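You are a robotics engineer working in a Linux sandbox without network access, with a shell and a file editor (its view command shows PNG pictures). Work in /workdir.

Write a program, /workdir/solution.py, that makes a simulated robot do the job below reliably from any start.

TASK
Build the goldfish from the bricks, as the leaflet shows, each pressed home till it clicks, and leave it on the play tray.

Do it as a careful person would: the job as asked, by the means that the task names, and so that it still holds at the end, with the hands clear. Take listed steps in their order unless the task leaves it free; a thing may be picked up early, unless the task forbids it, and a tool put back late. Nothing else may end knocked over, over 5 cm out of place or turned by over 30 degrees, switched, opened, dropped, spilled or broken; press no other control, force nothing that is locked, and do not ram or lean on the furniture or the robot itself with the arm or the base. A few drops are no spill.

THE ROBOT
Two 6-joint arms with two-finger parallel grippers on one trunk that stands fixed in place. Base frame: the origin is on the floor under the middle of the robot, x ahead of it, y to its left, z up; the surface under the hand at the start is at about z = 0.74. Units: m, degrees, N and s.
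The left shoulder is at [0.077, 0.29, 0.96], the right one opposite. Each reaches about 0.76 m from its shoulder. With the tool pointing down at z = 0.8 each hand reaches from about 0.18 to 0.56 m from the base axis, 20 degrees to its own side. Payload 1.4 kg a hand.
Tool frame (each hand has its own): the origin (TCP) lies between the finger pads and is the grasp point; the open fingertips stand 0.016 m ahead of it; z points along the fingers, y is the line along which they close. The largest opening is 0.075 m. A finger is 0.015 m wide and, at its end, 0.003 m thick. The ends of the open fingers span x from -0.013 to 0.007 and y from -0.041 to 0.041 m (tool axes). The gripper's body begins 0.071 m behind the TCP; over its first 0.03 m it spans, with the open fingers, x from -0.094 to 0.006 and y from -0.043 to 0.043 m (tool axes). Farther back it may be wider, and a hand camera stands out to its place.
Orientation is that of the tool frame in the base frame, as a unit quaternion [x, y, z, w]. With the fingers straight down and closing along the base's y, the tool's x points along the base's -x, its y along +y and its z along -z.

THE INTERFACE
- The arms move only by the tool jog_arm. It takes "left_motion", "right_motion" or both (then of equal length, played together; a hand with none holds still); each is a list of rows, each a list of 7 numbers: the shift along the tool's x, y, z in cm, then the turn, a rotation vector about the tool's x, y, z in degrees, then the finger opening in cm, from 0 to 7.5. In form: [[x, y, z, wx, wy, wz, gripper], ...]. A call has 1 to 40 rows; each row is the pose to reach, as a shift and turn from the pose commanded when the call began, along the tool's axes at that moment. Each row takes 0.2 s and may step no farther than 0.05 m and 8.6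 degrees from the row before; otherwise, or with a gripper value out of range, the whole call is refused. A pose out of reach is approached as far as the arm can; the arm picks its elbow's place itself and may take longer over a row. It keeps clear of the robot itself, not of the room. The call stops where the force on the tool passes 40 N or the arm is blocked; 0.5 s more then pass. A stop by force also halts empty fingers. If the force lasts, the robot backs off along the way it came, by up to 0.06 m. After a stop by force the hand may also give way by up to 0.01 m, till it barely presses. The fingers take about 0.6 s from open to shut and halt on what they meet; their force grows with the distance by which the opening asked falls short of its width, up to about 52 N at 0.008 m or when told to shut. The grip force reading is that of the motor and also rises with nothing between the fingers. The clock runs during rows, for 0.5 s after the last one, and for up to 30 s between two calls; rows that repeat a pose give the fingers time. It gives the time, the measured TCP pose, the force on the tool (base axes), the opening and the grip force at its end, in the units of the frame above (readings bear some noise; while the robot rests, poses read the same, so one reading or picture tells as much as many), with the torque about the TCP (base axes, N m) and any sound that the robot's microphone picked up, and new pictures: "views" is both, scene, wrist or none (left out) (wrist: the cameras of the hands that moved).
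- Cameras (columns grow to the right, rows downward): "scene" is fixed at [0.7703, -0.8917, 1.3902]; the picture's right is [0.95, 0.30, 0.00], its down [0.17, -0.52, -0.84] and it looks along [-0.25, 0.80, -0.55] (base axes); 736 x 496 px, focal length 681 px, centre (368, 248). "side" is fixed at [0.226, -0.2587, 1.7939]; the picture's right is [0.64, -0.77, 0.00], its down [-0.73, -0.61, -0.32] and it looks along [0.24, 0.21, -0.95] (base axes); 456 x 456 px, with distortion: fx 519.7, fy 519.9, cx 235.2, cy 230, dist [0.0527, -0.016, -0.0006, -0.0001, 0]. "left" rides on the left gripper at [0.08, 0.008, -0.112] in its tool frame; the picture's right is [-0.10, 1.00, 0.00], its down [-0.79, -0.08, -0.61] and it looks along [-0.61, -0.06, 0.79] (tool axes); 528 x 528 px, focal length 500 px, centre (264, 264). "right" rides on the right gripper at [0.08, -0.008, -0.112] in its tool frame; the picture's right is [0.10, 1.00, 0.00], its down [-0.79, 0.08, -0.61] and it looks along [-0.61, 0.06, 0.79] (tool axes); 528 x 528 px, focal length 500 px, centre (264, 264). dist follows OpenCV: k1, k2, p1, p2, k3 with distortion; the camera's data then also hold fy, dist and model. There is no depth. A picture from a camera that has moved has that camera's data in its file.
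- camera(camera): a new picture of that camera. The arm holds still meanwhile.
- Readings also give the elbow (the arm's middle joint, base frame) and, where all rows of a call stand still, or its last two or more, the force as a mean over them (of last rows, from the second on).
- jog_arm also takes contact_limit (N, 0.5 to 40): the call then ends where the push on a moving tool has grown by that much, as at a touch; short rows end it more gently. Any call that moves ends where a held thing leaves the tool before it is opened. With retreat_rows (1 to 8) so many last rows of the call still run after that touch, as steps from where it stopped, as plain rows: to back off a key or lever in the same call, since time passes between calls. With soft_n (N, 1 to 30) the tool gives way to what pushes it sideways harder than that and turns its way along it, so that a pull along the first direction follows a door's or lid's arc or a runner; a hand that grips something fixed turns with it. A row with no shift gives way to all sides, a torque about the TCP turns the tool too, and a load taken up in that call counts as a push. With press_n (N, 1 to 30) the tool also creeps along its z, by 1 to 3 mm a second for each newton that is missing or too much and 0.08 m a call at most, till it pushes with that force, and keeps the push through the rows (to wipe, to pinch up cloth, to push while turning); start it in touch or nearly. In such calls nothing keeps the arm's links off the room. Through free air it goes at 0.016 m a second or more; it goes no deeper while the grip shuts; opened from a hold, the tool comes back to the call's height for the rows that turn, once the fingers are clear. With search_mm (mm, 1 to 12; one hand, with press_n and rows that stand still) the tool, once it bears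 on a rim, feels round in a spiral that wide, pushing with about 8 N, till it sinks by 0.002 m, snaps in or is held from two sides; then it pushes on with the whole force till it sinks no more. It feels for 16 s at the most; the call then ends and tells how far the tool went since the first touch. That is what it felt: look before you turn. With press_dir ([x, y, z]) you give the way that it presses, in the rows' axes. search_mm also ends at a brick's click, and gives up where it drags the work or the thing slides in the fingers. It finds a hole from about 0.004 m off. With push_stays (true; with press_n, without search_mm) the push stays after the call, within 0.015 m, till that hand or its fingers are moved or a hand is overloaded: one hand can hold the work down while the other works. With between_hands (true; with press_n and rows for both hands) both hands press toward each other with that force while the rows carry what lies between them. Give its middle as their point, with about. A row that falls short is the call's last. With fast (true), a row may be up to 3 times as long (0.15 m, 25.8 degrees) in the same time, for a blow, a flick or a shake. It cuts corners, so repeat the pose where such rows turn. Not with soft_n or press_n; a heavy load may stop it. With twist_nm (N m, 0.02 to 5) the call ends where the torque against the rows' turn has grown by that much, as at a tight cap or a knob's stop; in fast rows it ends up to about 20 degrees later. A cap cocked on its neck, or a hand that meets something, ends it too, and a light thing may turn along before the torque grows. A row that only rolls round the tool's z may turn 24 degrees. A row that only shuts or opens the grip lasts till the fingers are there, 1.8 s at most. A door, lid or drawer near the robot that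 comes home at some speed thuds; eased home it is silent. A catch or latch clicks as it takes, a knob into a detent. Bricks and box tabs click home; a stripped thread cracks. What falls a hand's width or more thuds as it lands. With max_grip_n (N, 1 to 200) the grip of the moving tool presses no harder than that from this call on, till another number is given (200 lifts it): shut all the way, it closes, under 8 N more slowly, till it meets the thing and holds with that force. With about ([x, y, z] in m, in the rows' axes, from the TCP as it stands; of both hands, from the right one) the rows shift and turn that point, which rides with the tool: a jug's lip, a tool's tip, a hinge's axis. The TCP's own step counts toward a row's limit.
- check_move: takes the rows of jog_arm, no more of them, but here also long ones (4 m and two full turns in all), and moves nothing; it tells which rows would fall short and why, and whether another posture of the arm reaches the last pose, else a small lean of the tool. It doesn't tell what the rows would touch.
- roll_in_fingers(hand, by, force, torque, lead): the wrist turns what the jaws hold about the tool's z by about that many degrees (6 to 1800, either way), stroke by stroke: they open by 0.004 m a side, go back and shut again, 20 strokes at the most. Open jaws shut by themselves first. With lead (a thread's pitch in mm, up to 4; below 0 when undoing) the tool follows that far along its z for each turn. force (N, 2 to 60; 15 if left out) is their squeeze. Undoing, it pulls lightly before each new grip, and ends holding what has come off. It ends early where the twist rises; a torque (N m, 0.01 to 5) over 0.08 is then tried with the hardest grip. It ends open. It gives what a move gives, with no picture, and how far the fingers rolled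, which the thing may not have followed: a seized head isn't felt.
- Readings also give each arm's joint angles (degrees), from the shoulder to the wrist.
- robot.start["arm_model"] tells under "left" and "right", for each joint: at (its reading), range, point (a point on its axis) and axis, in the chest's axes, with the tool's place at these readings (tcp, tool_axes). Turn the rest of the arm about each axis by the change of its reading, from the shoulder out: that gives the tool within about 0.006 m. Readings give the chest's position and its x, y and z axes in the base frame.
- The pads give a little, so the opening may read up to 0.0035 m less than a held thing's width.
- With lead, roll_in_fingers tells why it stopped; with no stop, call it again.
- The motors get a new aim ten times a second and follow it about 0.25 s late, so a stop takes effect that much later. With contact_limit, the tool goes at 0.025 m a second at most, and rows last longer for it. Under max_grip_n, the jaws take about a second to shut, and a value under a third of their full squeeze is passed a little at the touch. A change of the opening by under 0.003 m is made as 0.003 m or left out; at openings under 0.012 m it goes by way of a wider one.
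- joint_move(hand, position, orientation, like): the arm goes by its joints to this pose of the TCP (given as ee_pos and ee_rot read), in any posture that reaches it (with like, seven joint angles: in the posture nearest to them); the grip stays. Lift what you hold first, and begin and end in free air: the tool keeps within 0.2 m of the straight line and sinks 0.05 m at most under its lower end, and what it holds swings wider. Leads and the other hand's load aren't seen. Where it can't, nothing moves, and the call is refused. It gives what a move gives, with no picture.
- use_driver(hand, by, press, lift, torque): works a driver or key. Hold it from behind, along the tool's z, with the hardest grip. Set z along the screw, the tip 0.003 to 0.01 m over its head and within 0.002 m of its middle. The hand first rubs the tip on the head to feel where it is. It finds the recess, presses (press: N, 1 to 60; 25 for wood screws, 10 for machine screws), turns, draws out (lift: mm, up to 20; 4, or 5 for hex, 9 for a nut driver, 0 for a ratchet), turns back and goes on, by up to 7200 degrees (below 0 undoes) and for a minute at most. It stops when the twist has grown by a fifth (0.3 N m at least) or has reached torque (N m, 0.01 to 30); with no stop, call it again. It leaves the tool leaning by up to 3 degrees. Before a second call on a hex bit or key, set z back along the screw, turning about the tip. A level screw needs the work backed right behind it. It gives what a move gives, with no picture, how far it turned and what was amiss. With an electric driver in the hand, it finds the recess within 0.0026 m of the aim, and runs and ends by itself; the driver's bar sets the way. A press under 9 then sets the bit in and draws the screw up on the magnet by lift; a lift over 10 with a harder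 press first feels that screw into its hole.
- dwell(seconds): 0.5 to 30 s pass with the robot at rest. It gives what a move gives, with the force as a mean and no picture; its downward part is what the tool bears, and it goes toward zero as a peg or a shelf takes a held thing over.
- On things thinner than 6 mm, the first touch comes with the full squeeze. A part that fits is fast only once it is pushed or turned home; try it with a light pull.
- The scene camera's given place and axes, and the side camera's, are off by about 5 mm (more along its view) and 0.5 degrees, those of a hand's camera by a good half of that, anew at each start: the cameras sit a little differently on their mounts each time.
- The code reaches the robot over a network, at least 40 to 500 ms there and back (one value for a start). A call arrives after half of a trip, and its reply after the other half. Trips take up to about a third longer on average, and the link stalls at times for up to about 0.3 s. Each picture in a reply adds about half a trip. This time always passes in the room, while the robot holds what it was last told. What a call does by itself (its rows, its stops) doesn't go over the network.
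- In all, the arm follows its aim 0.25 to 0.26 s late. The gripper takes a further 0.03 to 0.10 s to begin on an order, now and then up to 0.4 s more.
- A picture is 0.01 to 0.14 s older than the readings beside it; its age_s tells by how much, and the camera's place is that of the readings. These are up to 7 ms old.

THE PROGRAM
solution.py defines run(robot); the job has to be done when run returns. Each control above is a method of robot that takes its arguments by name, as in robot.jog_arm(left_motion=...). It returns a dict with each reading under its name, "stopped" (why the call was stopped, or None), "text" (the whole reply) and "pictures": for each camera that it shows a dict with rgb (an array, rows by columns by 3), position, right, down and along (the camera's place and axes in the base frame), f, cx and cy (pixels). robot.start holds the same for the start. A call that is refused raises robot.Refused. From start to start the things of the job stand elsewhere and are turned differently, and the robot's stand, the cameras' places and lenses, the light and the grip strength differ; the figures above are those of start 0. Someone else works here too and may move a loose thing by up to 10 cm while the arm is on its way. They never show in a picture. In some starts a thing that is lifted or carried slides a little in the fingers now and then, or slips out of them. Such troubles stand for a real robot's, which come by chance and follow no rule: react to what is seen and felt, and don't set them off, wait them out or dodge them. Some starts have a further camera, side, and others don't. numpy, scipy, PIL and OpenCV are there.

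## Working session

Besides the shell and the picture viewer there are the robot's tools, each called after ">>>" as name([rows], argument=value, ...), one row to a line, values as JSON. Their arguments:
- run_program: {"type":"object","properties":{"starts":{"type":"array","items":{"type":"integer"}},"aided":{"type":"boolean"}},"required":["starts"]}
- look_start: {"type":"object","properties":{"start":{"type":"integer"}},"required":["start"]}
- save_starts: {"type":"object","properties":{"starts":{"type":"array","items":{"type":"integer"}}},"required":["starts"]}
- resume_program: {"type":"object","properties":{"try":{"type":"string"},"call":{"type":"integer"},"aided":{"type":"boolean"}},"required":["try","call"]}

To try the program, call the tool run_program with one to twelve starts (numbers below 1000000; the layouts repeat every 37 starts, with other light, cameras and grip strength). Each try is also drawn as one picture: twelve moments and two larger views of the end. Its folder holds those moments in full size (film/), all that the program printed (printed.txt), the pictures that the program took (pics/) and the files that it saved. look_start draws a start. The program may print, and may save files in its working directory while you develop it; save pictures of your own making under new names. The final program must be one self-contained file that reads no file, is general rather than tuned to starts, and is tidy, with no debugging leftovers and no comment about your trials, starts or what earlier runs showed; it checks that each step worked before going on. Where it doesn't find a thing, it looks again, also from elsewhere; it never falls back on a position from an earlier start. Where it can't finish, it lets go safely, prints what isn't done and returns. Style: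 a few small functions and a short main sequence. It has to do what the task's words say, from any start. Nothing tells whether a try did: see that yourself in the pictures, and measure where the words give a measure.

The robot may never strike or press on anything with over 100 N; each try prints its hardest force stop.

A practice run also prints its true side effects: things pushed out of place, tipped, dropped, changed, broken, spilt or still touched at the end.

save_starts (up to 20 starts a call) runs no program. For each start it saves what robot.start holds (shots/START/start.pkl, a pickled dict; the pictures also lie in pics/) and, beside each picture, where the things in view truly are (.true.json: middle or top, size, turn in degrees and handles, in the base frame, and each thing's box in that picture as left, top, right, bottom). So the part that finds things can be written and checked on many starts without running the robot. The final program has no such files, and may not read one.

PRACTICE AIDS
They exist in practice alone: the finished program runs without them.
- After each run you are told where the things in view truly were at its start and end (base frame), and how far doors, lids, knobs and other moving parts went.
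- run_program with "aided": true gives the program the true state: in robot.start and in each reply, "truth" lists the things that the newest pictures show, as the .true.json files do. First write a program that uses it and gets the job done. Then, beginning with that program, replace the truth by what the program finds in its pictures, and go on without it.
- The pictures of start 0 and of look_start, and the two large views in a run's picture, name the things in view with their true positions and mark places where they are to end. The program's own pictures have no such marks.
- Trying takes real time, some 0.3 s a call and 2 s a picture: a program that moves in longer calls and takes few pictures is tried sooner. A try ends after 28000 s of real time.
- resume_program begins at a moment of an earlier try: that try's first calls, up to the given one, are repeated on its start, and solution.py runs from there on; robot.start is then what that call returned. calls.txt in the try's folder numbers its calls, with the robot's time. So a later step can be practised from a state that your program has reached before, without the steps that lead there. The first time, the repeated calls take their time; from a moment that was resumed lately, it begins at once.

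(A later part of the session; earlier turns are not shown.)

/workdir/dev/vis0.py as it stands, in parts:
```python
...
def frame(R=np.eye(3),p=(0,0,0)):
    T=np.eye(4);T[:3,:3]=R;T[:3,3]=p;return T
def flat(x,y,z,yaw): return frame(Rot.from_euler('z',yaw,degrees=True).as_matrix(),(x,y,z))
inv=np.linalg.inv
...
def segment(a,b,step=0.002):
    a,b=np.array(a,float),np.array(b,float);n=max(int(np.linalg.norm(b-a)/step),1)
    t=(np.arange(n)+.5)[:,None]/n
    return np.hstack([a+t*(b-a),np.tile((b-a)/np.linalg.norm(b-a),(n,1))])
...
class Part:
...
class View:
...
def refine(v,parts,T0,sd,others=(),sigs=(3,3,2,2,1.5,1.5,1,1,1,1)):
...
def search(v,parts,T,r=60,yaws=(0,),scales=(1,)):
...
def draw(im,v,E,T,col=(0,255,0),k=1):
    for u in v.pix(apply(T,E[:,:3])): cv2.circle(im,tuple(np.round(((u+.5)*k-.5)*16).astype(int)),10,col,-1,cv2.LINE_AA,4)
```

View /workdir/dev/v.png

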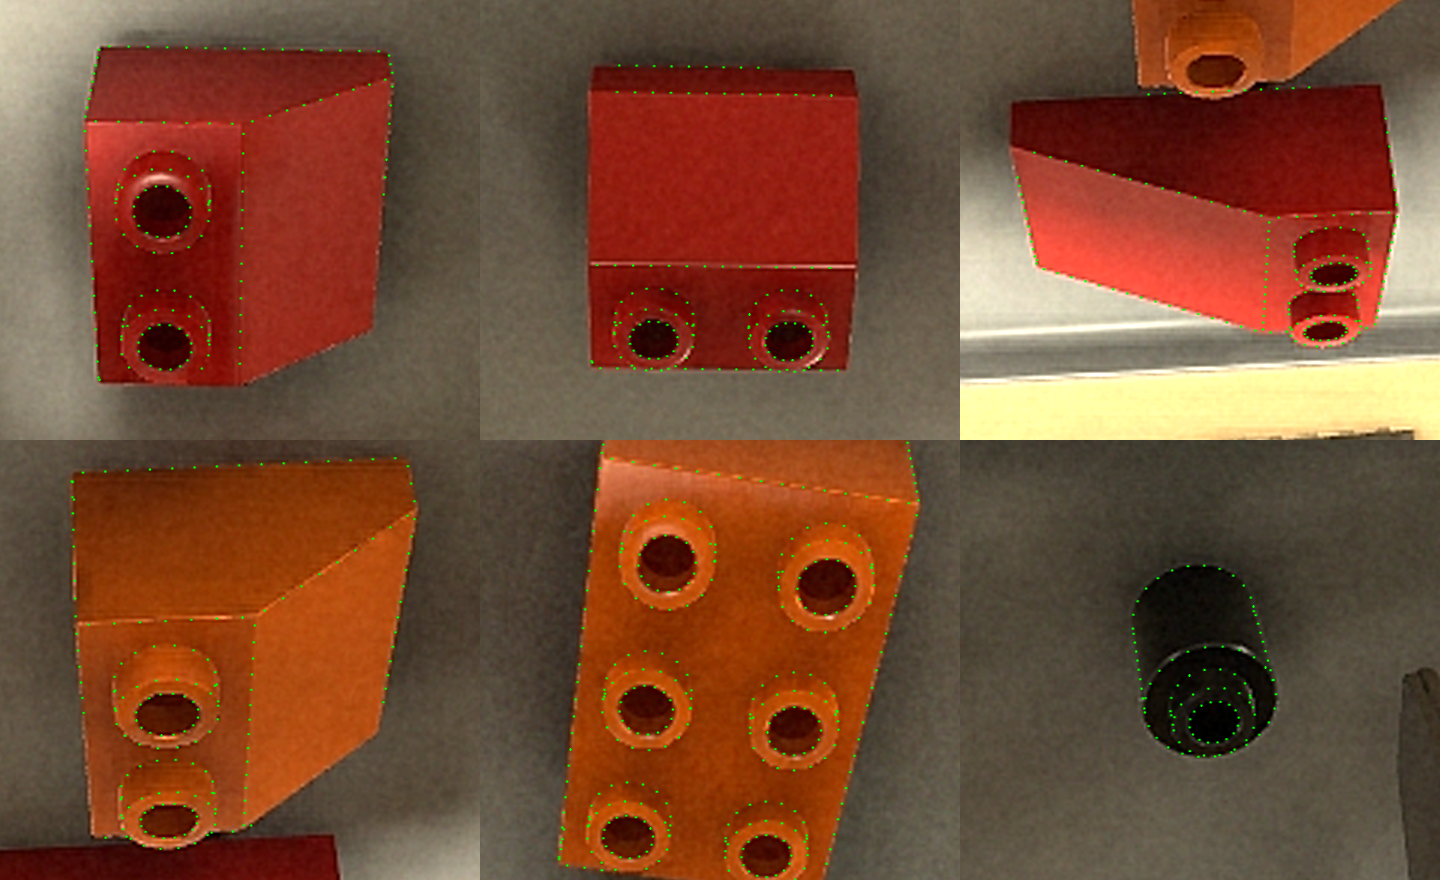

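>>> run_program(starts=[13])

```text
start 13: the program ran to its end; ended at 26 s after 14 calls; force stops 0; side effects: none; picture: runs/007_start13/film.png
truly, at the start (base frame, m): play tray top [0.547, -0.023, 0.744], turned -86.0 degrees; blue base plate middle [0.481, -0.029, 0.749], turned 95.0 degrees; light blue two-by-three brick middle [0.631, 0.004, 0.756], turned -87.0 degrees; green round brick middle [0.459, -0.168, 0.756], turned -85.0 degrees; white two-by-four building plate middle [0.492, 0.236, 0.749], turned -83.0 degrees; green round plate middle [0.521, -0.167, 0.749], turned 96.0 degrees; orange two-by-four brick middle [0.552, 0.241, 0.756], turned 95.0 degrees; orange two-by-three brick middle [0.587, -0.231, 0.756], turned 97.0 degrees; yellow two-by-four building plate middle [0.525, -0.247, 0.749], turned 94.0 degrees; orange two-by-three building plate middle [0.626, 0.081, 0.749], turned -87.0 degrees; orange two-by-four building plate middle [0.614, 0.243, 0.749], turned -85.0 degrees; orange two-by-two brick middle [0.465, -0.234, 0.756], turned -89.0 degrees; orange two-by-two sloped brick middle [0.58, -0.165, 0.756], turned -88.0 degrees; red two-by-two sloped brick middle [0.499, 0.159, 0.756], turned 91.0 degrees; white one-by-two brick middle [0.42, 0.25, 0.756], turned -89.0 degrees; black round brick middle [0.424, 0.193, 0.756], turned 96.0 degrees
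truly, at the end (base frame, m): play tray top [0.547, -0.023, 0.744], turned -86.0 degrees; blue base plate middle [0.481, -0.029, 0.749], turned 95.0 degrees; light blue two-by-three brick middle [0.631, 0.004, 0.756], turned -87.0 degrees; green round brick middle [0.459, -0.168, 0.756], turned -85.0 degrees; white two-by-four building plate middle [0.492, 0.236, 0.749], turned -83.0 degrees; green round plate middle [0.521, -0.167, 0.749], turned 96.0 degrees; orange two-by-four brick middle [0.552, 0.241, 0.756], turned 95.0 degrees; orange two-by-three brick middle [0.587, -0.231, 0.756], turned 97.0 degrees; yellow two-by-four building plate middle [0.525, -0.247, 0.749], turned 94.0 degrees; orange two-by-three building plate middle [0.626, 0.081, 0.749], turned -87.0 degrees; orange two-by-four building plate middle [0.614, 0.243, 0.749], turned -85.0 degrees; orange two-by-two brick middle [0.465, -0.234, 0.756], turned -89.0 degrees; orange two-by-two sloped brick middle [0.58, -0.165, 0.756], turned -88.0 degrees; red two-by-two sloped brick middle [0.499, 0.159, 0.756], turned 91.0 degrees; white one-by-two brick middle [0.42, 0.25, 0.756], turned -89.0 degrees; black round brick middle [0.424, 0.193, 0.756], turned 96.0 degrees
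```

```bash
cd /workdir; cat > dev/e4.py <<'E'
import sys,time; sys.path.insert(0,'dev')
from kin import *
from vis0 import *
L=pickle.load(open('runs/007_start13/log.pkl','rb'))
ims=[]
for tag_,kw,r in L:
    if tag_=='cam':
        v=View(r['pictures']['left'])
        im=cv2.convertScaleAbs(v.rgb[...,::-1],alpha=1.8)
        rr=last
        tool=frame(Rot.from_quat(rr['right_ee_rot']).as_matrix(),rr['right_ee_pos']);T=inv(v.T)@tool
        g=rr['right_grip_width']/2
        P=np.array([(x,y,z) for x in (-.02,-.01,0,.01) for y in (g,-g) for z in (0.016,0,-.02,-.04)])
        draw(im,v,P,T);ims.append(im[::-1,::-1]);print(T[:3,3])
    else: last=r
cv2.imwrite('dev/v.png',np.vstack([np.hstack(ims[:3]),np.hstack(ims[3:])]))
E
python3 dev/e4.py
```

```text
[0.0163 0.0838 0.2698]
[0.0156 0.0835 0.27  ]
[0.0157 0.0835 0.2699]
[0.0137 0.0744 0.2779]
[0.0155 0.0861 0.2678]
[0.0146 0.0742 0.2781]
```

View /workdir/dev/v.png

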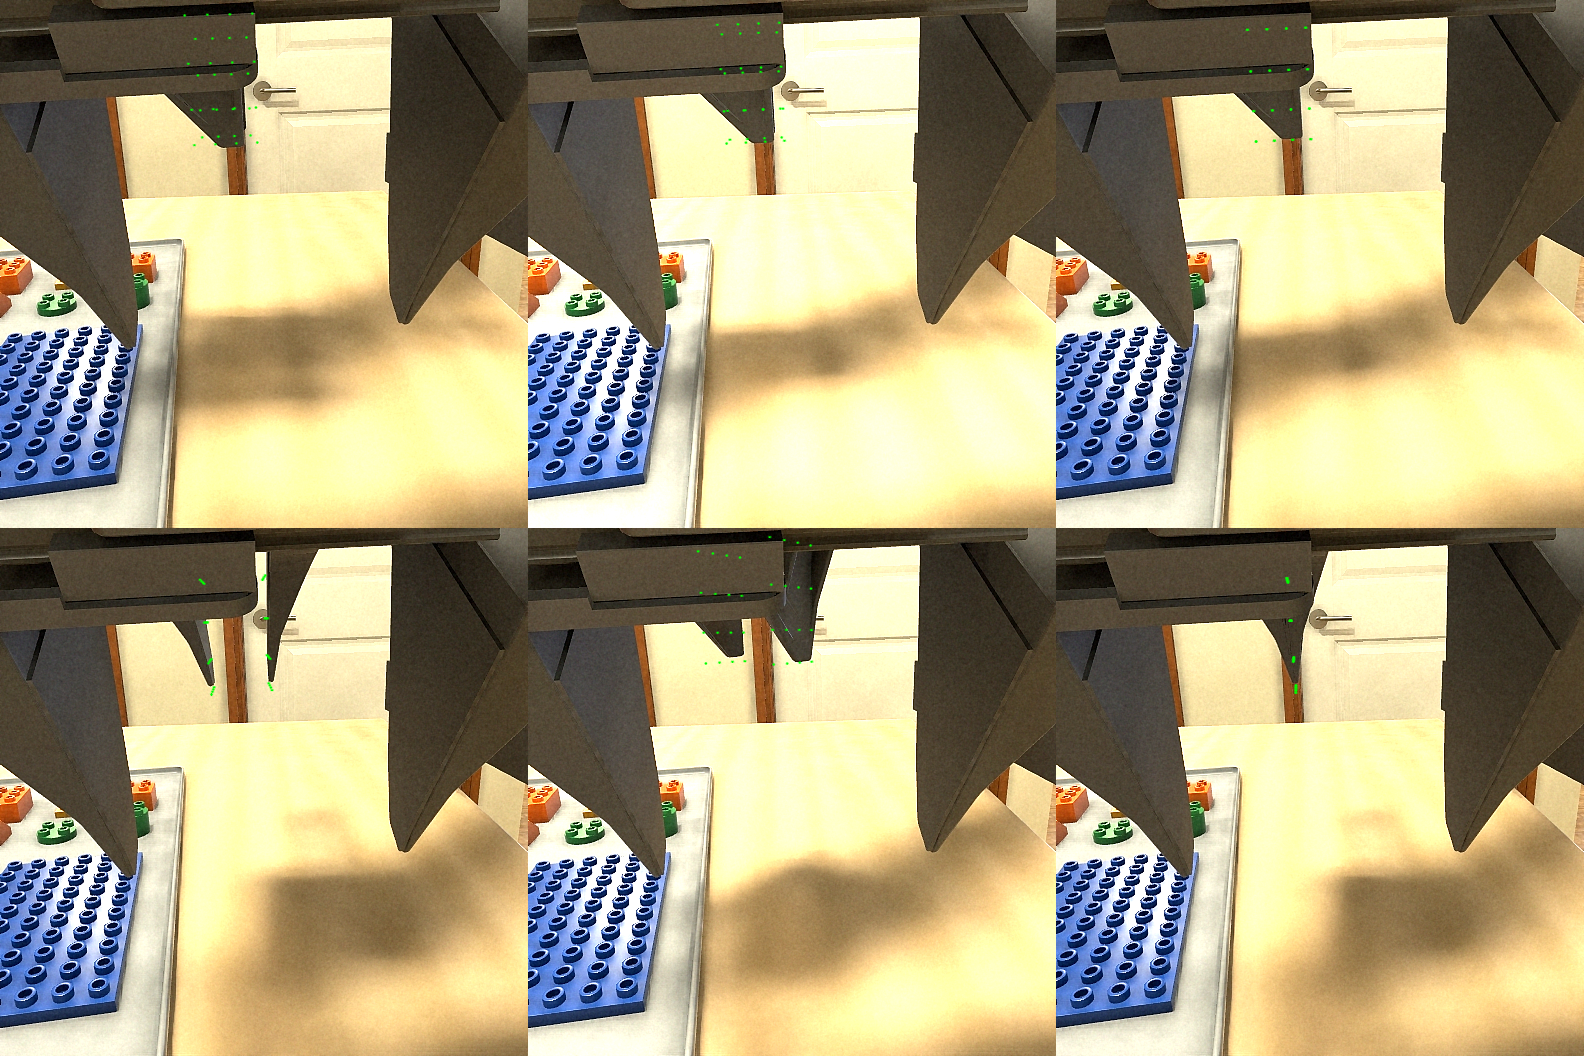

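```bash
cd /workdir; sed -i "s/^G=dict.*/G=dict(ro=0.00468,ri=0.00288,sh=0.004,gap=0.00025,lip=0.0064,plate=0.0064)/" dev/vis0.py
cat > dev/arm0.py <<'E'
import numpy as np, pickle
from scipy.spatial.transform import Rotation as Rot
inv=np.linalg.inv
def frame(R=np.eye(3),p=(0,0,0)):
    T=np.eye(4);T[:3,:3]=R;T[:3,3]=p;return T
def untwist(T): return np.r_[T[:3,3],Rot.from_matrix(T[:3,:3]).as_rotvec()]
def twist(v): return frame(Rot.from_rotvec(v[3:]).as_matrix(),v[:3])
DOWN=np.diag([-1.,1,-1]);UP=np.array([0,0,1.])
ROOT={'left':np.array([.06,.3,.96]),'right':np.array([.06,-.3,.96])}
def ori(yaw,tilt): return Rot.from_euler('ZY',[yaw,-tilt],degrees=True).as_matrix()@DOWN
def fkq(h,q):
    az,a,b,c,side,roll=np.radians(q)
    u=np.array([np.cos(az),np.sin(az),0]);v=np.cross(UP,u)
    ray=lambda t:np.sin(t)*u+np.cos(t)*UP
    d=ray(a+b+c);z=np.cos(side)*d+np.sin(side)*v;x0=ray(a+b+c+np.pi/2)
    x=np.cos(roll)*x0+np.sin(roll)*np.cross(z,x0)
    return frame(np.stack([x,np.cross(z,x),z],1),ROOT[h]+.02*u+.264*ray(a)+.2522*ray(a+b-np.radians(13.76))+.0741*d+.1662*z+.044*x)
def ikq(h,T):
    x,z=T[:3,0],T[:3,2]
    W=T[:3,3]-.044*x-.1662*z-ROOT[h]
    az=np.arctan2(W[1],W[0]);u=np.array([np.cos(az),np.sin(az),0]);v=np.cross(UP,u)
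    d=np.array([z@u,z[2]]);d/=np.linalg.norm(d)
    P=np.array([W@u-.02,W[2]])-.0741*d;r=min(np.linalg.norm(P),.51619);a,b=.264,.2522
    q3=np.arccos((r*r-a*a-b*b)/(2*a*b))+np.radians(13.76)
    q2=np.arctan2(*P)-np.arccos((a*a+r*r-b*b)/(2*a*r))
    x0=d[1]*u-d[0]*UP
    return np.degrees([az,q2,q3,np.arctan2(*d)%(2*np.pi)-q2-q3,np.arcsin(z@v),np.arctan2(x@np.cross(z,x0),x@x0)])
def jac(h,q):
    T=fkq(h,q);J=[]
    for e in np.eye(6)*0.01:
        A=fkq(h,q+e);J.append(np.r_[A[:3,3]-T[:3,3],Rot.from_matrix(A[:3,:3]@T[:3,:3].T).as_rotvec()]/np.radians(0.01))
    return np.array(J).T
def readq(h,r):
    j=r[h+'_joint angles'];s=-1 if h=='left' else 1
    return np.array([s*j[0],j[1],j[3],j[4],s*(90-j[5]),-s*j[6]*-1])
LOG=[]
class Arm:
    def __init__(s,robot,h): s.robot,s.h,s.r,s.g=robot,h,robot.start,7.5;s.cmd=s.pose()
    def pose(s): return frame(Rot.from_quat(s.r[s.h+'_ee_rot']).as_matrix(),s.r[s.h+'_ee_pos'])
    def reset(s,T):
        s.r=s.robot.joint_move(hand=s.h,position=T[:3,3].tolist(),orientation=Rot.from_matrix(T[:3,:3]).as_quat().tolist());s.cmd=T;LOG.append(('reset',s.h,T,s.r))
    def play(s,Ts,tag='',g=None,**kw):
        rows=[];prev=s.cmd
        if g is not None: s.g=g
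        for T in Ts:
            e=untwist(inv(prev)@T);n=int(max(np.linalg.norm(e[:3])/.035,np.degrees(np.linalg.norm(e[3:]))/7))+1
            for k in range(1,n+1):
                d=untwist(inv(s.cmd)@prev@twist(e*k/n));rows.append([*(d[:3]*100),*np.degrees(d[3:]),s.g])
            prev=T
        s.r=s.robot.jog_arm(**{s.h+'_motion':rows},**kw);s.cmd=Ts[-1]
        LOG.append((tag,s.h,s.cmd,s.r));return s.r
    def playq(s,qs,tag='',**kw): return s.play([fkq(s.h,q) for q in qs],tag,**kw)
E
cat > dev/x2.py <<'E'
def run(robot):
    a=Arm(robot,'right');rng=np.random.default_rng(0)
    T=frame(ori(90,10),(0.45,-0.05,0.85));a.reset(T);q0=ikq('right',T)
    for amp in (4,2):
      for s in (1,-1,1,-1):
        a.playq([q0+s*amp*np.array([.5,-.5,1,-1,1,1])*k for k in (.5,1,1,.66,.33,0,0)],f'hyst{amp} {s}')
    for A,n in ((1.6,8),(1.6,16),(2.4,12),(2.4,24)):
      for k in range(5):
        q=q0+rng.normal(0,1,6)*1.5
        amp=A*np.array([.6,-1,1,-.7,.7,.7])
        a.playq([q,q]+[q+amp*(-1)**i*(1-.6*i/n) for i in range(n)]+[q,q],f'dith {A} {n}')
    for A,n in ((1.6,8),(1.6,16)):
      for k in range(5):
        q=q0+rng.normal(0,1,6)*1.5
        amp=A*np.array([.6,-1,1,-.7,.7,.7])
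        a.playq([q,q]+[q+amp*(-1)**i*(1-.7*i/n) for i in range(n) for _ in (0,1)]+[q,q],f'dith2 {A} {n}')
    for k in range(8):
        q=q0+rng.normal(0,1,6)*.3
        a.playq([q+3*np.array([.5,-.5,1,-1,1,1])*k for k in (.5,1,1,.8,.6,.4,.2,0,0)],f'same')
    for k in range(12):
        q=q-0.15*np.array([.5,-.5,1,-1,1,1])
        a.playq([q,q],'creep')
    a.r=robot.dwell(seconds=5);LOG.append(('dwell','right',a.cmd,a.r))
    T=frame(ori(90,10),(0.455,0.015,0.79))
    a.play([frame(ori(90,10),(0.455,0.015,0.83)),T,T],'above',g=0,views='wrist')
    for k in range(14):
        T=frame(p=(0,0,-0.008))@T
        a.play([T,T,T],'press',views='wrist')
        if a.r['stopped']: break
    T=frame(ori(90,10),(0.455,0.015,0.82))
    a.play([T,T],'up',views='wrist')
    pickle.dump(LOG,open('log.pkl','wb'))
E
cat dev/arm0.py dev/x2.py > solution.py
```

```text
(no output)
```

>>> run_program(starts=[29])

```text
start 29: the program ran to its end; ended at 232 s after 76 calls; force stops 0; side effects: none; picture: runs/008_start29/film.png
truly, at the start (base frame, m): play tray top [0.525, 0.013, 0.744], turned -93.0 degrees; blue base plate middle [0.458, 0.015, 0.749], turned 88.0 degrees; light blue two-by-three brick middle [0.612, 0.029, 0.756], turned -94.0 degrees; green round brick middle [0.42, -0.12, 0.756], turned -92.0 degrees; white two-by-four building plate middle [0.502, 0.277, 0.749], turned -90.0 degrees; green round plate middle [0.481, -0.127, 0.749], turned 89.0 degrees; orange two-by-four brick middle [0.562, 0.275, 0.756], turned 88.0 degrees; orange two-by-three brick middle [0.538, -0.198, 0.756], turned 90.0 degrees; yellow two-by-four building plate middle [0.475, -0.206, 0.749], turned 87.0 degrees; orange two-by-three building plate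 middle [0.616, 0.107, 0.749], turned -94.0 degrees; orange two-by-four building plate middle [0.624, 0.269, 0.749], turned -92.0 degrees; orange two-by-two brick middle [0.417, -0.187, 0.756], turned -96.0 degrees; orange two-by-two sloped brick middle [0.539, -0.131, 0.756], turned -95.0 degrees; red two-by-two sloped brick middle [0.5, 0.2, 0.756], turned 84.0 degrees; white one-by-two brick middle [0.433, 0.3, 0.756], turned -96.0 degrees; black round brick middle [0.429, 0.243, 0.756], turned 89.0 degrees
truly, at the end (base frame, m): play tray top [0.525, 0.013, 0.744], turned -93.0 degrees; blue base plate middle [0.455, 0.014, 0.749], turned 88.0 degrees; light blue two-by-three brick middle [0.612, 0.029, 0.756], turned -94.0 degrees; green round brick middle [0.42, -0.12, 0.756], turned -92.0 degrees; white two-by-four building plate middle [0.502, 0.277, 0.749], turned -90.0 degrees; green round plate middle [0.481, -0.127, 0.749], turned 89.0 degrees; orange two-by-four brick middle [0.562, 0.275, 0.756], turned 88.0 degrees; orange two-by-three brick middle [0.539, -0.198, 0.756], turned 90.0 degrees; yellow two-by-four building plate middle [0.475, -0.206, 0.749], turned 87.0 degrees; orange two-by-three building plate middle [0.616, 0.107, 0.749], turned -94.0 degrees; orange two-by-four building plate middle [0.625, 0.269, 0.749], turned -92.0 degrees; orange two-by-two brick middle [0.417, -0.186, 0.756], turned -96.0 degrees; orange two-by-two sloped brick middle [0.54, -0.131, 0.756], turned -95.0 degrees; red two-by-two sloped brick middle [0.5, 0.2, 0.756], turned 84.0 degrees; white one-by-two brick middle [0.433, 0.3, 0.756], turned -96.0 degrees; black round brick middle [0.429, 0.243, 0.756], turned 89.0 degrees
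```

```bash
cd /workdir; cat > dev/e5.py <<'E'
import sys,time; sys.path.insert(0,'dev')
from arm0 import *
from vis0 import *
np.set_printoptions(precision=2,suppress=True,linewidth=170)
L=pickle.load(open('runs/008_start29/log.pkl','rb'))
base=Part('base',10,6,1);B=flat(0.458,0.015,0.744,88);parts=[(base,np.eye(4))]
def fingers(v):
    r=v.rgb.astype(int);m=((r.max(2)<75)&(r[...,2]<=r[...,0]+3)).astype(np.uint8);m[:170]=0
    m=cv2.morphologyEx(m,cv2.MORPH_OPEN,np.ones((9,9)));v.free=1-cv2.dilate(m,np.ones((9,9)))
for tag_,h,cmd,r in L:
    T=frame(Rot.from_quat(r[h+'_ee_rot']).as_matrix(),r[h+'_ee_pos']);q=ikq(h,T)
    s=f"{tag_:12s} {q-ikq(h,cmd)} {(T-cmd)[:3,3]*1000} F{r[h+'_ft_force']} M{r[h+'_moment']}"
    if r['pictures']:
        v=View(r['pictures'][h]);fingers(v)
        _,A=search(v,parts,inv(v.T)@B,40,(-2,0,2),(0.975,1,1.025))
        A,E,d,w,H=refine(v,parts,A,[.01]*3+[.1]*3)
        true=B@inv(A)@inv(v.T)@T
        s+=f"\n      read {T[:3,3]*1000} true {true[:3,3]*1000} drot {np.degrees(untwist(inv(T)@true)[3:])} rot {np.degrees(untwist(inv(cmd)@true)[3:])} {r['stopped']}"
    print(s)
print(L[-2][3]['text'])
E
python3 dev/e5.py
```

```text
reset        [ 0.33 -0.52 -0.38  1.17 -0.63  0.28] [-2.4 -0.5  5.8] F[-0.9, -1.0, 0.5] M[-0.08, 0.05, -0.06]
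hyst4 1      [ 0.31 -0.66  0.29 -0.56  0.42  0.24] [-0.4  4.4  3.8] F[-0.6, 0.2, 0.2] M[-0.03, -0.01, -0.04]
hyst4 -1     [-0.41  1.43 -1.27  1.04 -0.49 -0.51] [ 2.2 -4.5 -5.5] F[4.0, 2.1, -0.9] M[-0.06, -0.06, -0.04]
hyst4 1      [ 0.18 -0.41  0.24 -0.02  0.64  0.23] [-2.3  2.6  2. ] F[2.3, 0.2, 0.0] M[0.02, 0.07, 0.05]
hyst4 -1     [-0.32  0.84 -0.61  0.96 -0.5  -0.26] [ 0.2 -4.9 -3.7] F[1.7, 0.6, -0.3] M[-0.02, 0.01, 0.03]
hyst2 1      [ 0.    0.55  0.29 -0.31  0.64  0.16] [-2.2  0.9 -5.6] F[-2.0, -0.9, -0.7] M[0.06, 0.01, -0.03]
hyst2 -1     [-0.22  0.62 -0.66  0.76 -0.53 -0.45] [ 1.2 -3.4 -1.8] F[-0.1, -0.8, 0.6] M[-0.03, 0.04, 0.05]
hyst2 1      [ 0.29  0.19  0.58 -0.58  0.9   0.32] [-3.7  3.7 -4.2] F[-1.9, 0.7, -1.7] M[0.06, 0.03, -0.03]
hyst2 -1     [-0.18  0.21  0.23  0.23 -0.75 -0.42] [ 0.2 -4.5 -2.4] F[3.3, 1.9, 0.2] M[-0.03, 0.05, 0.02]
dith 1.6 8   [ 0.06  0.25 -0.07 -0.2  -0.18 -0.07] [ 0.66  0.39 -1.6 ] F[-1.7, -1.3, -0.2] M[0.0, -0.03, 0.04]
dith 1.6 8   [ 0.03  0.35 -0.96  0.66  0.06 -0.05] [0.82 1.13 1.4 ] F[2.2, 1.0, 0.0] M[-0.02, 0.04, -0.01]
dith 1.6 8   [ 0.02  0.37 -0.25  0.45 -0.15 -0.01] [-1.04 -0.9  -1.84] F[3.5, 1.2, -0.5] M[0.0, 0.03, 0.03]
dith 1.6 8   [-0.04 -0.39  1.18 -0.51  0.08 -0.15] [-2.37 -1.82 -2.  ] F[-0.6, -0.8, -0.7] M[-0.01, -0.02, 0.0]
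dith 1.6 8   [ 0.01 -0.26  0.04  0.34  0.09 -0.07] [-1.11 -0.39  1.83] F[-0.7, -0.6, -0.8] M[0.0, 0.03, 0.03]
dith 1.6 16  [ 0.08  0.18  0.17 -0.16  0.05 -0.11] [-0.74  0.38 -2.11] F[1.3, 0.7, 0.0] M[-0.01, -0.02, 0.04]
dith 1.6 16  [ 0.04  0.46 -0.74  0.45 -0.04  0.  ] [ 0.66  0.71 -0.28] F[-0.2, -0.4, 0.4] M[-0.02, 0.01, 0.01]
dith 1.6 16  [ 0.01 -0.06  0.73 -0.42 -0.09 -0.11] [-1.28 -1.21 -2.6 ] F[-1.8, -1.7, -0.8] M[-0.01, -0.07, -0.02]
dith 1.6 16  [-0.17  0.27  0.06  0.1   0.01 -0.08] [-0.27 -1.92 -2.37] F[3.9, 2.6, 0.4] M[-0.03, 0.05, 0.0]
dith 1.6 16  [-0.15  0.16  0.21  0.09  0.03 -0.44] [-0.61 -1.88 -2.08] F[-1.5, -0.8, -0.4] M[0.01, -0.02, -0.03]
dith 2.4 12  [-0.12 -0.06  0.68 -0.23  0.01 -0.31] [-1.27 -2.07 -2.5 ] F[0.9, 1.2, 0.6] M[0.05, 0.01, 0.02]
dith 2.4 12  [ 0.04 -0.01  0.22  0.01 -0.22  0.01] [-0.7  -0.96 -0.77] F[-0.9, -0.1, -0.1] M[-0.07, 0.02, 0.01]
dith 2.4 12  [-0.07  0.41 -0.42  0.35 -0.32 -0.21] [ 0.93 -1.34 -1.24] F[0.2, -0.2, -0.8] M[0.01, -0.02, 0.04]
dith 2.4 12  [ 0.   -0.25  0.22 -0.07 -0.22  0.06] [ 0.07 -0.69  1.03] F[1.7, 0.7, 0.3] M[-0.01, -0.02, 0.04]
dith 2.4 12  [-0.05  0.5   0.04 -0.03 -0.11 -0.11] [-0.5  -1.19 -3.83] F[-1.2, -1.6, -0.5] M[-0.03, 0.01, 0.01]
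dith 2.4 24  [ 0.03  0.12  0.09  0.07 -0.09 -0.13] [-0.7  -0.57 -1.26] F[-0.2, -1.2, -1.3] M[0.01, 0.0, 0.0]
dith 2.4 24  [ 0.13  0.21  0.11 -0.08 -0.23  0.1 ] [-0.71  0.06 -2.11] F[2.2, 1.2, 0.5] M[-0.05, -0.01, 0.01]
dith 2.4 24  [-0.03 -0.2   0.42 -0.02 -0.05 -0.24] [-0.96 -1.28 -0.31] F[-2.0, -0.8, -0.6] M[0.03, -0.02, 0.03]
dith 2.4 24  [ 0.07  0.09 -0.08  0.08 -0.23 -0.12] [ 0.03 -0.14 -0.31] F[-0.4, 0.3, 0.2] M[0.0, 0.0, 0.05]
dith 2.4 24  [-0.19  0.03  0.25 -0.01  0.09 -0.13] [-0.28 -1.78 -1.27] F[-1.1, 0.2, 0.5] M[0.02, -0.05, 0.0]
dith2 1.6 8  [ 0.09  0.18 -0.14  0.17  0.   -0.15] [-0.61  0.39 -0.84] F[2.5, 1.9, 0.1] M[0.0, 0.01, -0.01]
dith2 1.6 8  [ 0.15  0.4  -1.14  0.58 -0.18 -0.07] [1.77 1.87 1.91] F[-0.9, 0.6, -0.1] M[0.01, 0.0, -0.01]
dith2 1.6 8  [ 0.07  0.35  0.48 -0.25 -0.1  -0.08] [-1.93 -1.04 -4.63] F[-0.3, 0.4, -1.6] M[0.04, 0.02, -0.02]
dith2 1.6 8  [ 0.19 -0.58  0.45  0.05 -0.15  0.26] [-1.8   0.3   2.65] F[1.0, 0.5, 0.0] M[0.04, -0.01, -0.01]
dith2 1.6 8  [ 0.05 -0.29  0.35 -0.18 -0.13  0.13] [-0.48 -0.16  0.76] F[0.1, 0.7, 0.8] M[0.01, 0.01, -0.02]
dith2 1.6 16 [ 0.13 -0.41  0.86 -0.53  0.06  0.04] [-1.72  0.37 -0.53] F[-1.2, -0.5, -0.3] M[0.04, 0.01, 0.02]
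dith2 1.6 16 [-0.   -0.32  0.48 -0.15  0.01 -0.18] [-0.81 -0.64  0.38] F[0.3, 1.1, 0.7] M[0.01, 0.05, 0.01]
dith2 1.6 16 [ 0.    0.06 -0.14 -0.02 -0.01 -0.34] [0.83 0.39 0.09] F[1.2, 1.3, 0.3] M[0.05, 0.02, 0.04]
dith2 1.6 16 [ 0.02  0.25 -0.53  0.28  0.2  -0.04] [0.41 1.24 0.32] F[-0.4, -0.2, 0.4] M[0.01, 0.0, 0.01]
dith2 1.6 16 [-0.02  0.19 -0.04 -0.11 -0.09  0.18] [ 0.38 -0.16 -1.24] F[1.3, 1.0, 0.3] M[0.0, 0.03, -0.03]
same         [ 0.43 -0.19  0.35 -0.58  0.58  0.45] [-2.31  4.98 -0.15] F[-1.0, -0.1, -0.5] M[0.07, 0.02, -0.02]
same         [ 0.2  -0.68  0.55 -0.67  0.47  0.39] [-0.77  3.32  2.75] F[-2.3, -2.1, 0.1] M[0.04, -0.04, -0.03]
same         [ 0.35 -0.4   0.53 -0.71  0.52  0.46] [-1.78  4.26  0.72] F[-1.9, -0.3, -1.5] M[0.07, -0.07, -0.01]
same         [ 0.09 -0.58  0.12 -0.27  0.9   0.31] [-0.74  3.74  3.8 ] F[-2.7, -1.8, -0.6] M[0.04, -0.01, -0.02]
same         [ 0.05 -0.29 -0.07 -0.03  0.5   0.45] [-0.55  2.15  2.48] F[-1.9, -1.0, -0.1] M[0.05, 0.03, -0.05]
same         [ 0.16 -0.38 -0.2  -0.27  0.57  0.24] [0.57 4.18 3.72] F[2.1, 2.0, -0.2] M[-0.05, 0.08, -0.03]
same         [ 0.39 -0.25 -0.08 -0.03  0.49  0.51] [-2.1   4.37  2.15] F[-1.2, 0.3, -0.8] M[0.07, 0.0, -0.01]
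same         [ 0.18 -0.55  0.56 -0.66  0.83  0.1 ] [-1.34  3.86  1.67] F[-4.2, -2.5, -0.1] M[0.07, 0.04, -0.01]
creep        [ 0.19 -0.6   0.32 -0.56  1.01  0.28] [-1.1   4.86  3.07] F[-3.1, -1.8, -0.3] M[0.04, 0.01, -0.01]
creep        [ 0.26 -0.66  0.42 -0.52  0.65  0.39] [-1.35  4.16  3.17] F[-4.5, -2.2, 0.7] M[0.11, 0.0, -0.04]
creep        [ 0.35 -0.64  0.15 -0.38  0.69  0.63] [-1.41  5.26  4.16] F[-3.1, -3.1, -0.3] M[0.02, -0.04, -0.01]
creep        [ 0.33 -0.5  -0.03 -0.28  0.83  0.67] [-1.36  5.56  3.86] F[-4.8, -1.1, -0.1] M[0.08, 0.01, -0.02]
creep        [ 0.31 -0.38 -0.22  0.06  0.72  0.28] [-1.41  4.77  3.75] F[-3.1, -1.2, -0.3] M[0.07, -0.01, -0.05]
creep        [ 0.34 -0.47 -0.06 -0.12  0.65  0.38] [-1.35  4.87  3.74] F[-3.1, -1.7, 0.5] M[0.03, -0.01, 0.03]
creep        [ 0.26 -0.53  0.05 -0.22  0.81  0.38] [-1.3   4.78  3.73] F[-0.6, -0.8, -0.1] M[0.01, 0.01, -0.03]
creep        [ 0.23 -0.54  0.05 -0.28  0.97  0.42] [-1.24  5.09  3.72] F[-1.7, 0.3, 0.7] M[0.05, -0.01, -0.04]
creep        [ 0.34 -0.74  0.43 -0.29  0.59  0.65] [-2.48  4.1   3.71] F[-2.9, -1.0, -0.2] M[0.04, -0.02, 0.01]
creep        [ 0.33 -0.74  0.46 -0.4   0.55  0.3 ] [-1.81  4.11  3.59] F[-0.8, 0.2, 1.1] M[0.07, 0.02, -0.01]
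creep        [ 0.27 -0.87  0.75 -0.58  0.82  0.23] [-2.25  4.12  3.28] F[-1.9, -1.3, 0.3] M[0.04, 0.03, -0.02]
creep        [ 0.26 -0.92  0.81 -0.69  0.87  0.37] [-2.18  4.34  3.36] F[-1.9, -1.4, -1.1] M[0.03, -0.02, -0.06]
dwell        [ 0.26 -0.92  0.81 -0.69  0.87  0.37] [-2.18  4.34  3.36] F[-1.6, -1.1, -0.1] M[0.05, -0.02, 0.01]
above        [-0.06 -1.32  0.2   0.17  0.03 -0.16] [ 2.   1.  10.3] F[0.1, 0.5, 1.3] M[-0.03, 0.03, 0.05]
      read [457.   16.  800.3] true [455.87  14.91 799.59] drot [ 1.18  1.6  -0.65] rot [ 1.9   0.97 -0.86] None
press        [-0.05 -1.22  0.54  0.07 -0.   -0.17] [0.9 0.1 8. ] F[0.1, -0.8, 0.9] M[-0.06, 0.04, 0.02]
      read [455.9  15.1 790. ] true [454.69  13.85 789.15] drot [ 1.17  1.61 -0.67] rot [ 1.64  1.23 -0.86] None
press        [-0.03 -1.16  0.36  0.08  0.01 -0.14] [1.4 0.8 8.3] F[0.2, -0.7, 1.6] M[-0.03, 0.07, 0.04]
      read [456.4  15.8 782.3] true [455.25  14.15 781.41] drot [ 1.14  1.61 -0.65] rot [ 1.7   1.14 -0.85] None
press        [-0.08 -0.81 -0.5   0.7  -0.01 -0.12] [2.3 0.9 9. ] F[0.0, -0.2, 0.9] M[-0.01, 0.02, 0.0]
      read [457.3  15.9 775. ] true [455.93  14.7  773.87] drot [ 1.17  1.63 -0.7 ] rot [ 1.65  1.25 -0.81] None
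press        [-0.06 -1.1  -0.42  0.68  0.02 -0.17] [ 2.8  1.6 11.1] F[0.2, -0.7, 1.1] M[-0.05, 0.04, 0.0]
      read [457.8  16.6 769.1] true [456.71  15.47 768.19] drot [ 1.15  1.62 -0.7 ] rot [ 1.79  1.07 -0.91] None
press        [-0.11 -1.88 -0.61  1.55  0.04 -0.21] [ 3.2  1.4 18.6] F[-0.3, 1.3, 5.6] M[-0.06, 0.04, 0.01]
      read [458.2  16.4 768.6] true [456.82  15.27 768.16] drot [ 1.18  1.6  -0.71] rot [ 1.9   0.97 -0.92] None
press        [-0.15 -2.59 -0.97  2.61  0.03 -0.08] [ 3.4  1.2 26.1] F[0.0, 0.0, 8.2] M[0.01, 0.03, 0.03]
      read [458.4  16.2 768.1] true [456.87  15.28 768.03] drot [ 1.2   1.59 -0.75] rot [ 1.93  0.97 -0.79] None
press        [-0.13 -3.41 -1.06  3.52  0.03 -0.07] [ 3.2  1.2 33.4] F[-1.7, -3.1, 8.8] M[0.03, 0.06, 0.05]
      read [458.2  16.2 767.4] true [456.77  15.23 767.75] drot [ 1.21  1.61 -0.76] rot [ 1.94  0.99 -0.81] None
press        [-0.06 -4.13 -1.38  4.55  0.02  0.01] [ 3.   1.9 40.9] F[0.7, 0.2, 13.7] M[0.07, 0.05, 0.04]
      read [458.   16.9 766.9] true [456.59  15.39 767.95] drot [ 1.21  1.58 -0.68] rot [ 1.94  0.95 -0.73] None
press        [-0.06 -5.   -1.42  5.45  0.02  0.01] [ 3.   1.9 48.4] F[-2.2, -2.1, 15.1] M[0.04, 0.08, 0.06]
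      read [458.   16.9 766.4] true [456.58  15.4  767.95] drot [ 1.21  1.57 -0.7 ] rot [ 1.94  0.94 -0.74] None
press        [-0.06 -5.89 -1.41  6.34  0.01  0.16] [ 3.   1.9 56. ] F[-5.5, -4.7, 17.1] M[0.08, 0.05, 0.05]
      read [458.   16.9 766. ] true [456.88  15.4  767.99] drot [ 1.26  1.57 -0.67] rot [ 2.    0.95 -0.56] None
press        [-0.09 -6.79 -1.4   7.21  0.01  0.13] [ 3.3  1.8 63.5] F[-6.1, -4.7, 19.7] M[0.05, 0.12, 0.06]
      read [458.3  16.8 765.5] true [457.02  15.52 767.97] drot [ 1.26  1.56 -0.7 ] rot [ 2.    0.93 -0.58] None
press        [ 0.03 -7.35 -1.99  8.56 -0.17  0.64] [ 2.9  2.5 70.9] F[-6.2, -5.0, 22.1] M[0.06, 0.08, 0.03]
      read [457.9  17.5 764.9] true [456.82  15.65 767.79] drot [ 1.31  1.56 -0.63] rot [ 2.    1.19 -0.11] None
press        [ 0.04 -7.72 -2.62  9.64 -0.53  0.78] [ 4.3  2.5 76.9] F[-7.4, -4.3, 23.7] M[-0.14, 0.16, 0.01]
      read [459.3  17.5 762.9] true [455.68  16.01 766.24] drot [ 1.38  1.58 -0.53] rot [2.24 1.53 0.13] None
press        [ 0.07 -8.79 -2.24 10.29 -0.76  0.81] [ 4.6  2.3 84.4] F[-7.8, -4.2, 26.1] M[-0.15, 0.13, 0.02]
      read [459.6  17.3 762.4] true [455.66  16.21 765.97] drot [ 1.41  1.6  -0.6 ] rot [2.43 1.72 0.06] None
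up           [-0.04  1.42  0.89 -1.05 -0.66  0.34] [ -1.4  -3.9 -15.8] F[0.9, 1.4, -1.4] M[-0.01, -0.08, -0.05]
      read [453.6  11.1 804.2] true [454.33  12.71 802.06] drot [ 1.24  1.69 -0.78] rot [ 0.71  3.01 -0.27] None
clock: 229.9
left_ee_pos: [0.2413, 0.4894, 1.0034]
left_ee_rot: [-0.003, 1.0, 0.009, -0.003]
left_ft_force: [0.6, 0.2, 0.3]
left_mean force: [-0.09, -0.02, -0.53]
left_moment: [0.02, 0.02, 0.01]
left_grip_width: 0.0749
left_grip_force: 0.1
left_joint angles: [-39.5, 4.6, 0.0, 94.6, 80.4, 91.1, -39.2]
left_elbow: [0.092, 0.326, 1.223]
right_ee_pos: [0.4596, 0.0173, 0.7624]
right_ee_rot: [-0.7, 0.709, 0.055, 0.067]
right_ft_force: [-7.8, -4.2, 26.1]
right_mean force: [-8.35, -5.45, 26.69]
right_moment: [-0.15, 0.13, 0.02]
right_grip_width: 0.0
right_grip_force: 38.9
right_joint angles: [39.9, 66.8, 0.0, 50.1, 55.9, 83.1, -48.9]
right_elbow: [0.2608, -0.1319, 1.064]
right joints allow a turn about the tool's z of: [170.0, -60.0]
chest position: [-0.0005, -0.0001, 0.9599]
chest axes: [[1.0, 0.0, 0.0005], [0.0, 1.0, 0.0001], [-0.0005, -0.0001, 1.0]]
```

```bash
cd /workdir
cat > dev/e6.py <<'E'
import sys,time; sys.path.insert(0,'dev')
from arm0 import *
from vis0 import *
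np.set_printoptions(precision=4,suppress=True,linewidth=170)
Ms={}
for h in ('left','right'):
    o=[]
    for s in range(37):
        d=pickle.load(open(f'shots/{s}/start.pkl','rb'));p=d['pictures'][h]
        T=frame(Rot.from_quat(d[h+'_ee_rot']).as_matrix(),d[h+'_ee_pos'])
        C=frame(Rot.from_matrix(np.stack([p['right'],p['down'],p['along']],1)).as_matrix(),p['position'])
        o.append(untwist(inv(T)@C))
    print(h,np.mean(o,0),np.std(o,0));Ms[h]=twist(np.mean(o,0))
pickle.dump(Ms,open('dev/mounts.pkl','wb'))
ims=[]
for s,h in ((1,'left'),(13,'left'),(12,'right')):
    d=pickle.load(open(f'shots/{s}/start.pkl','rb'));v=View(d['pictures'][h]);T=inv(Ms[h])
    im=cv2.convertScaleAbs(cv2.resize(v.rgb[...,::-1],None,fx=3,fy=3,interpolation=cv2.INTER_CUBIC),alpha=2)
    E=[]
    for sg in(1,-1):
        V=np.array([(-.03,.0005,-.012),(-.006,0,.016),(.006,0,.016),(.006,.0025,.016),(.007,.009,-.008)])+[0,.0375,0];V[:,1]*=sg
        E+=[segment(a,b,.001) for a,b in zip(V,V[1:])]
    draw(im,v,np.vstack(E),T,k=3);ims.append(im[480:1000,150:1500])
cv2.imwrite('dev/v.png',np.vstack(ims))
E
python3 dev/e6.py
```

```text
left [ 0.0797  0.0073 -0.1106 -0.4964 -0.5475  1.6021] [0.0002 0.0002 0.0001 0.001  0.001  0.0011]
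right [ 0.079  -0.0087 -0.1115 -0.5335 -0.484   1.4154] [0.0002 0.0002 0.0002 0.0014 0.0012 0.0012]
```

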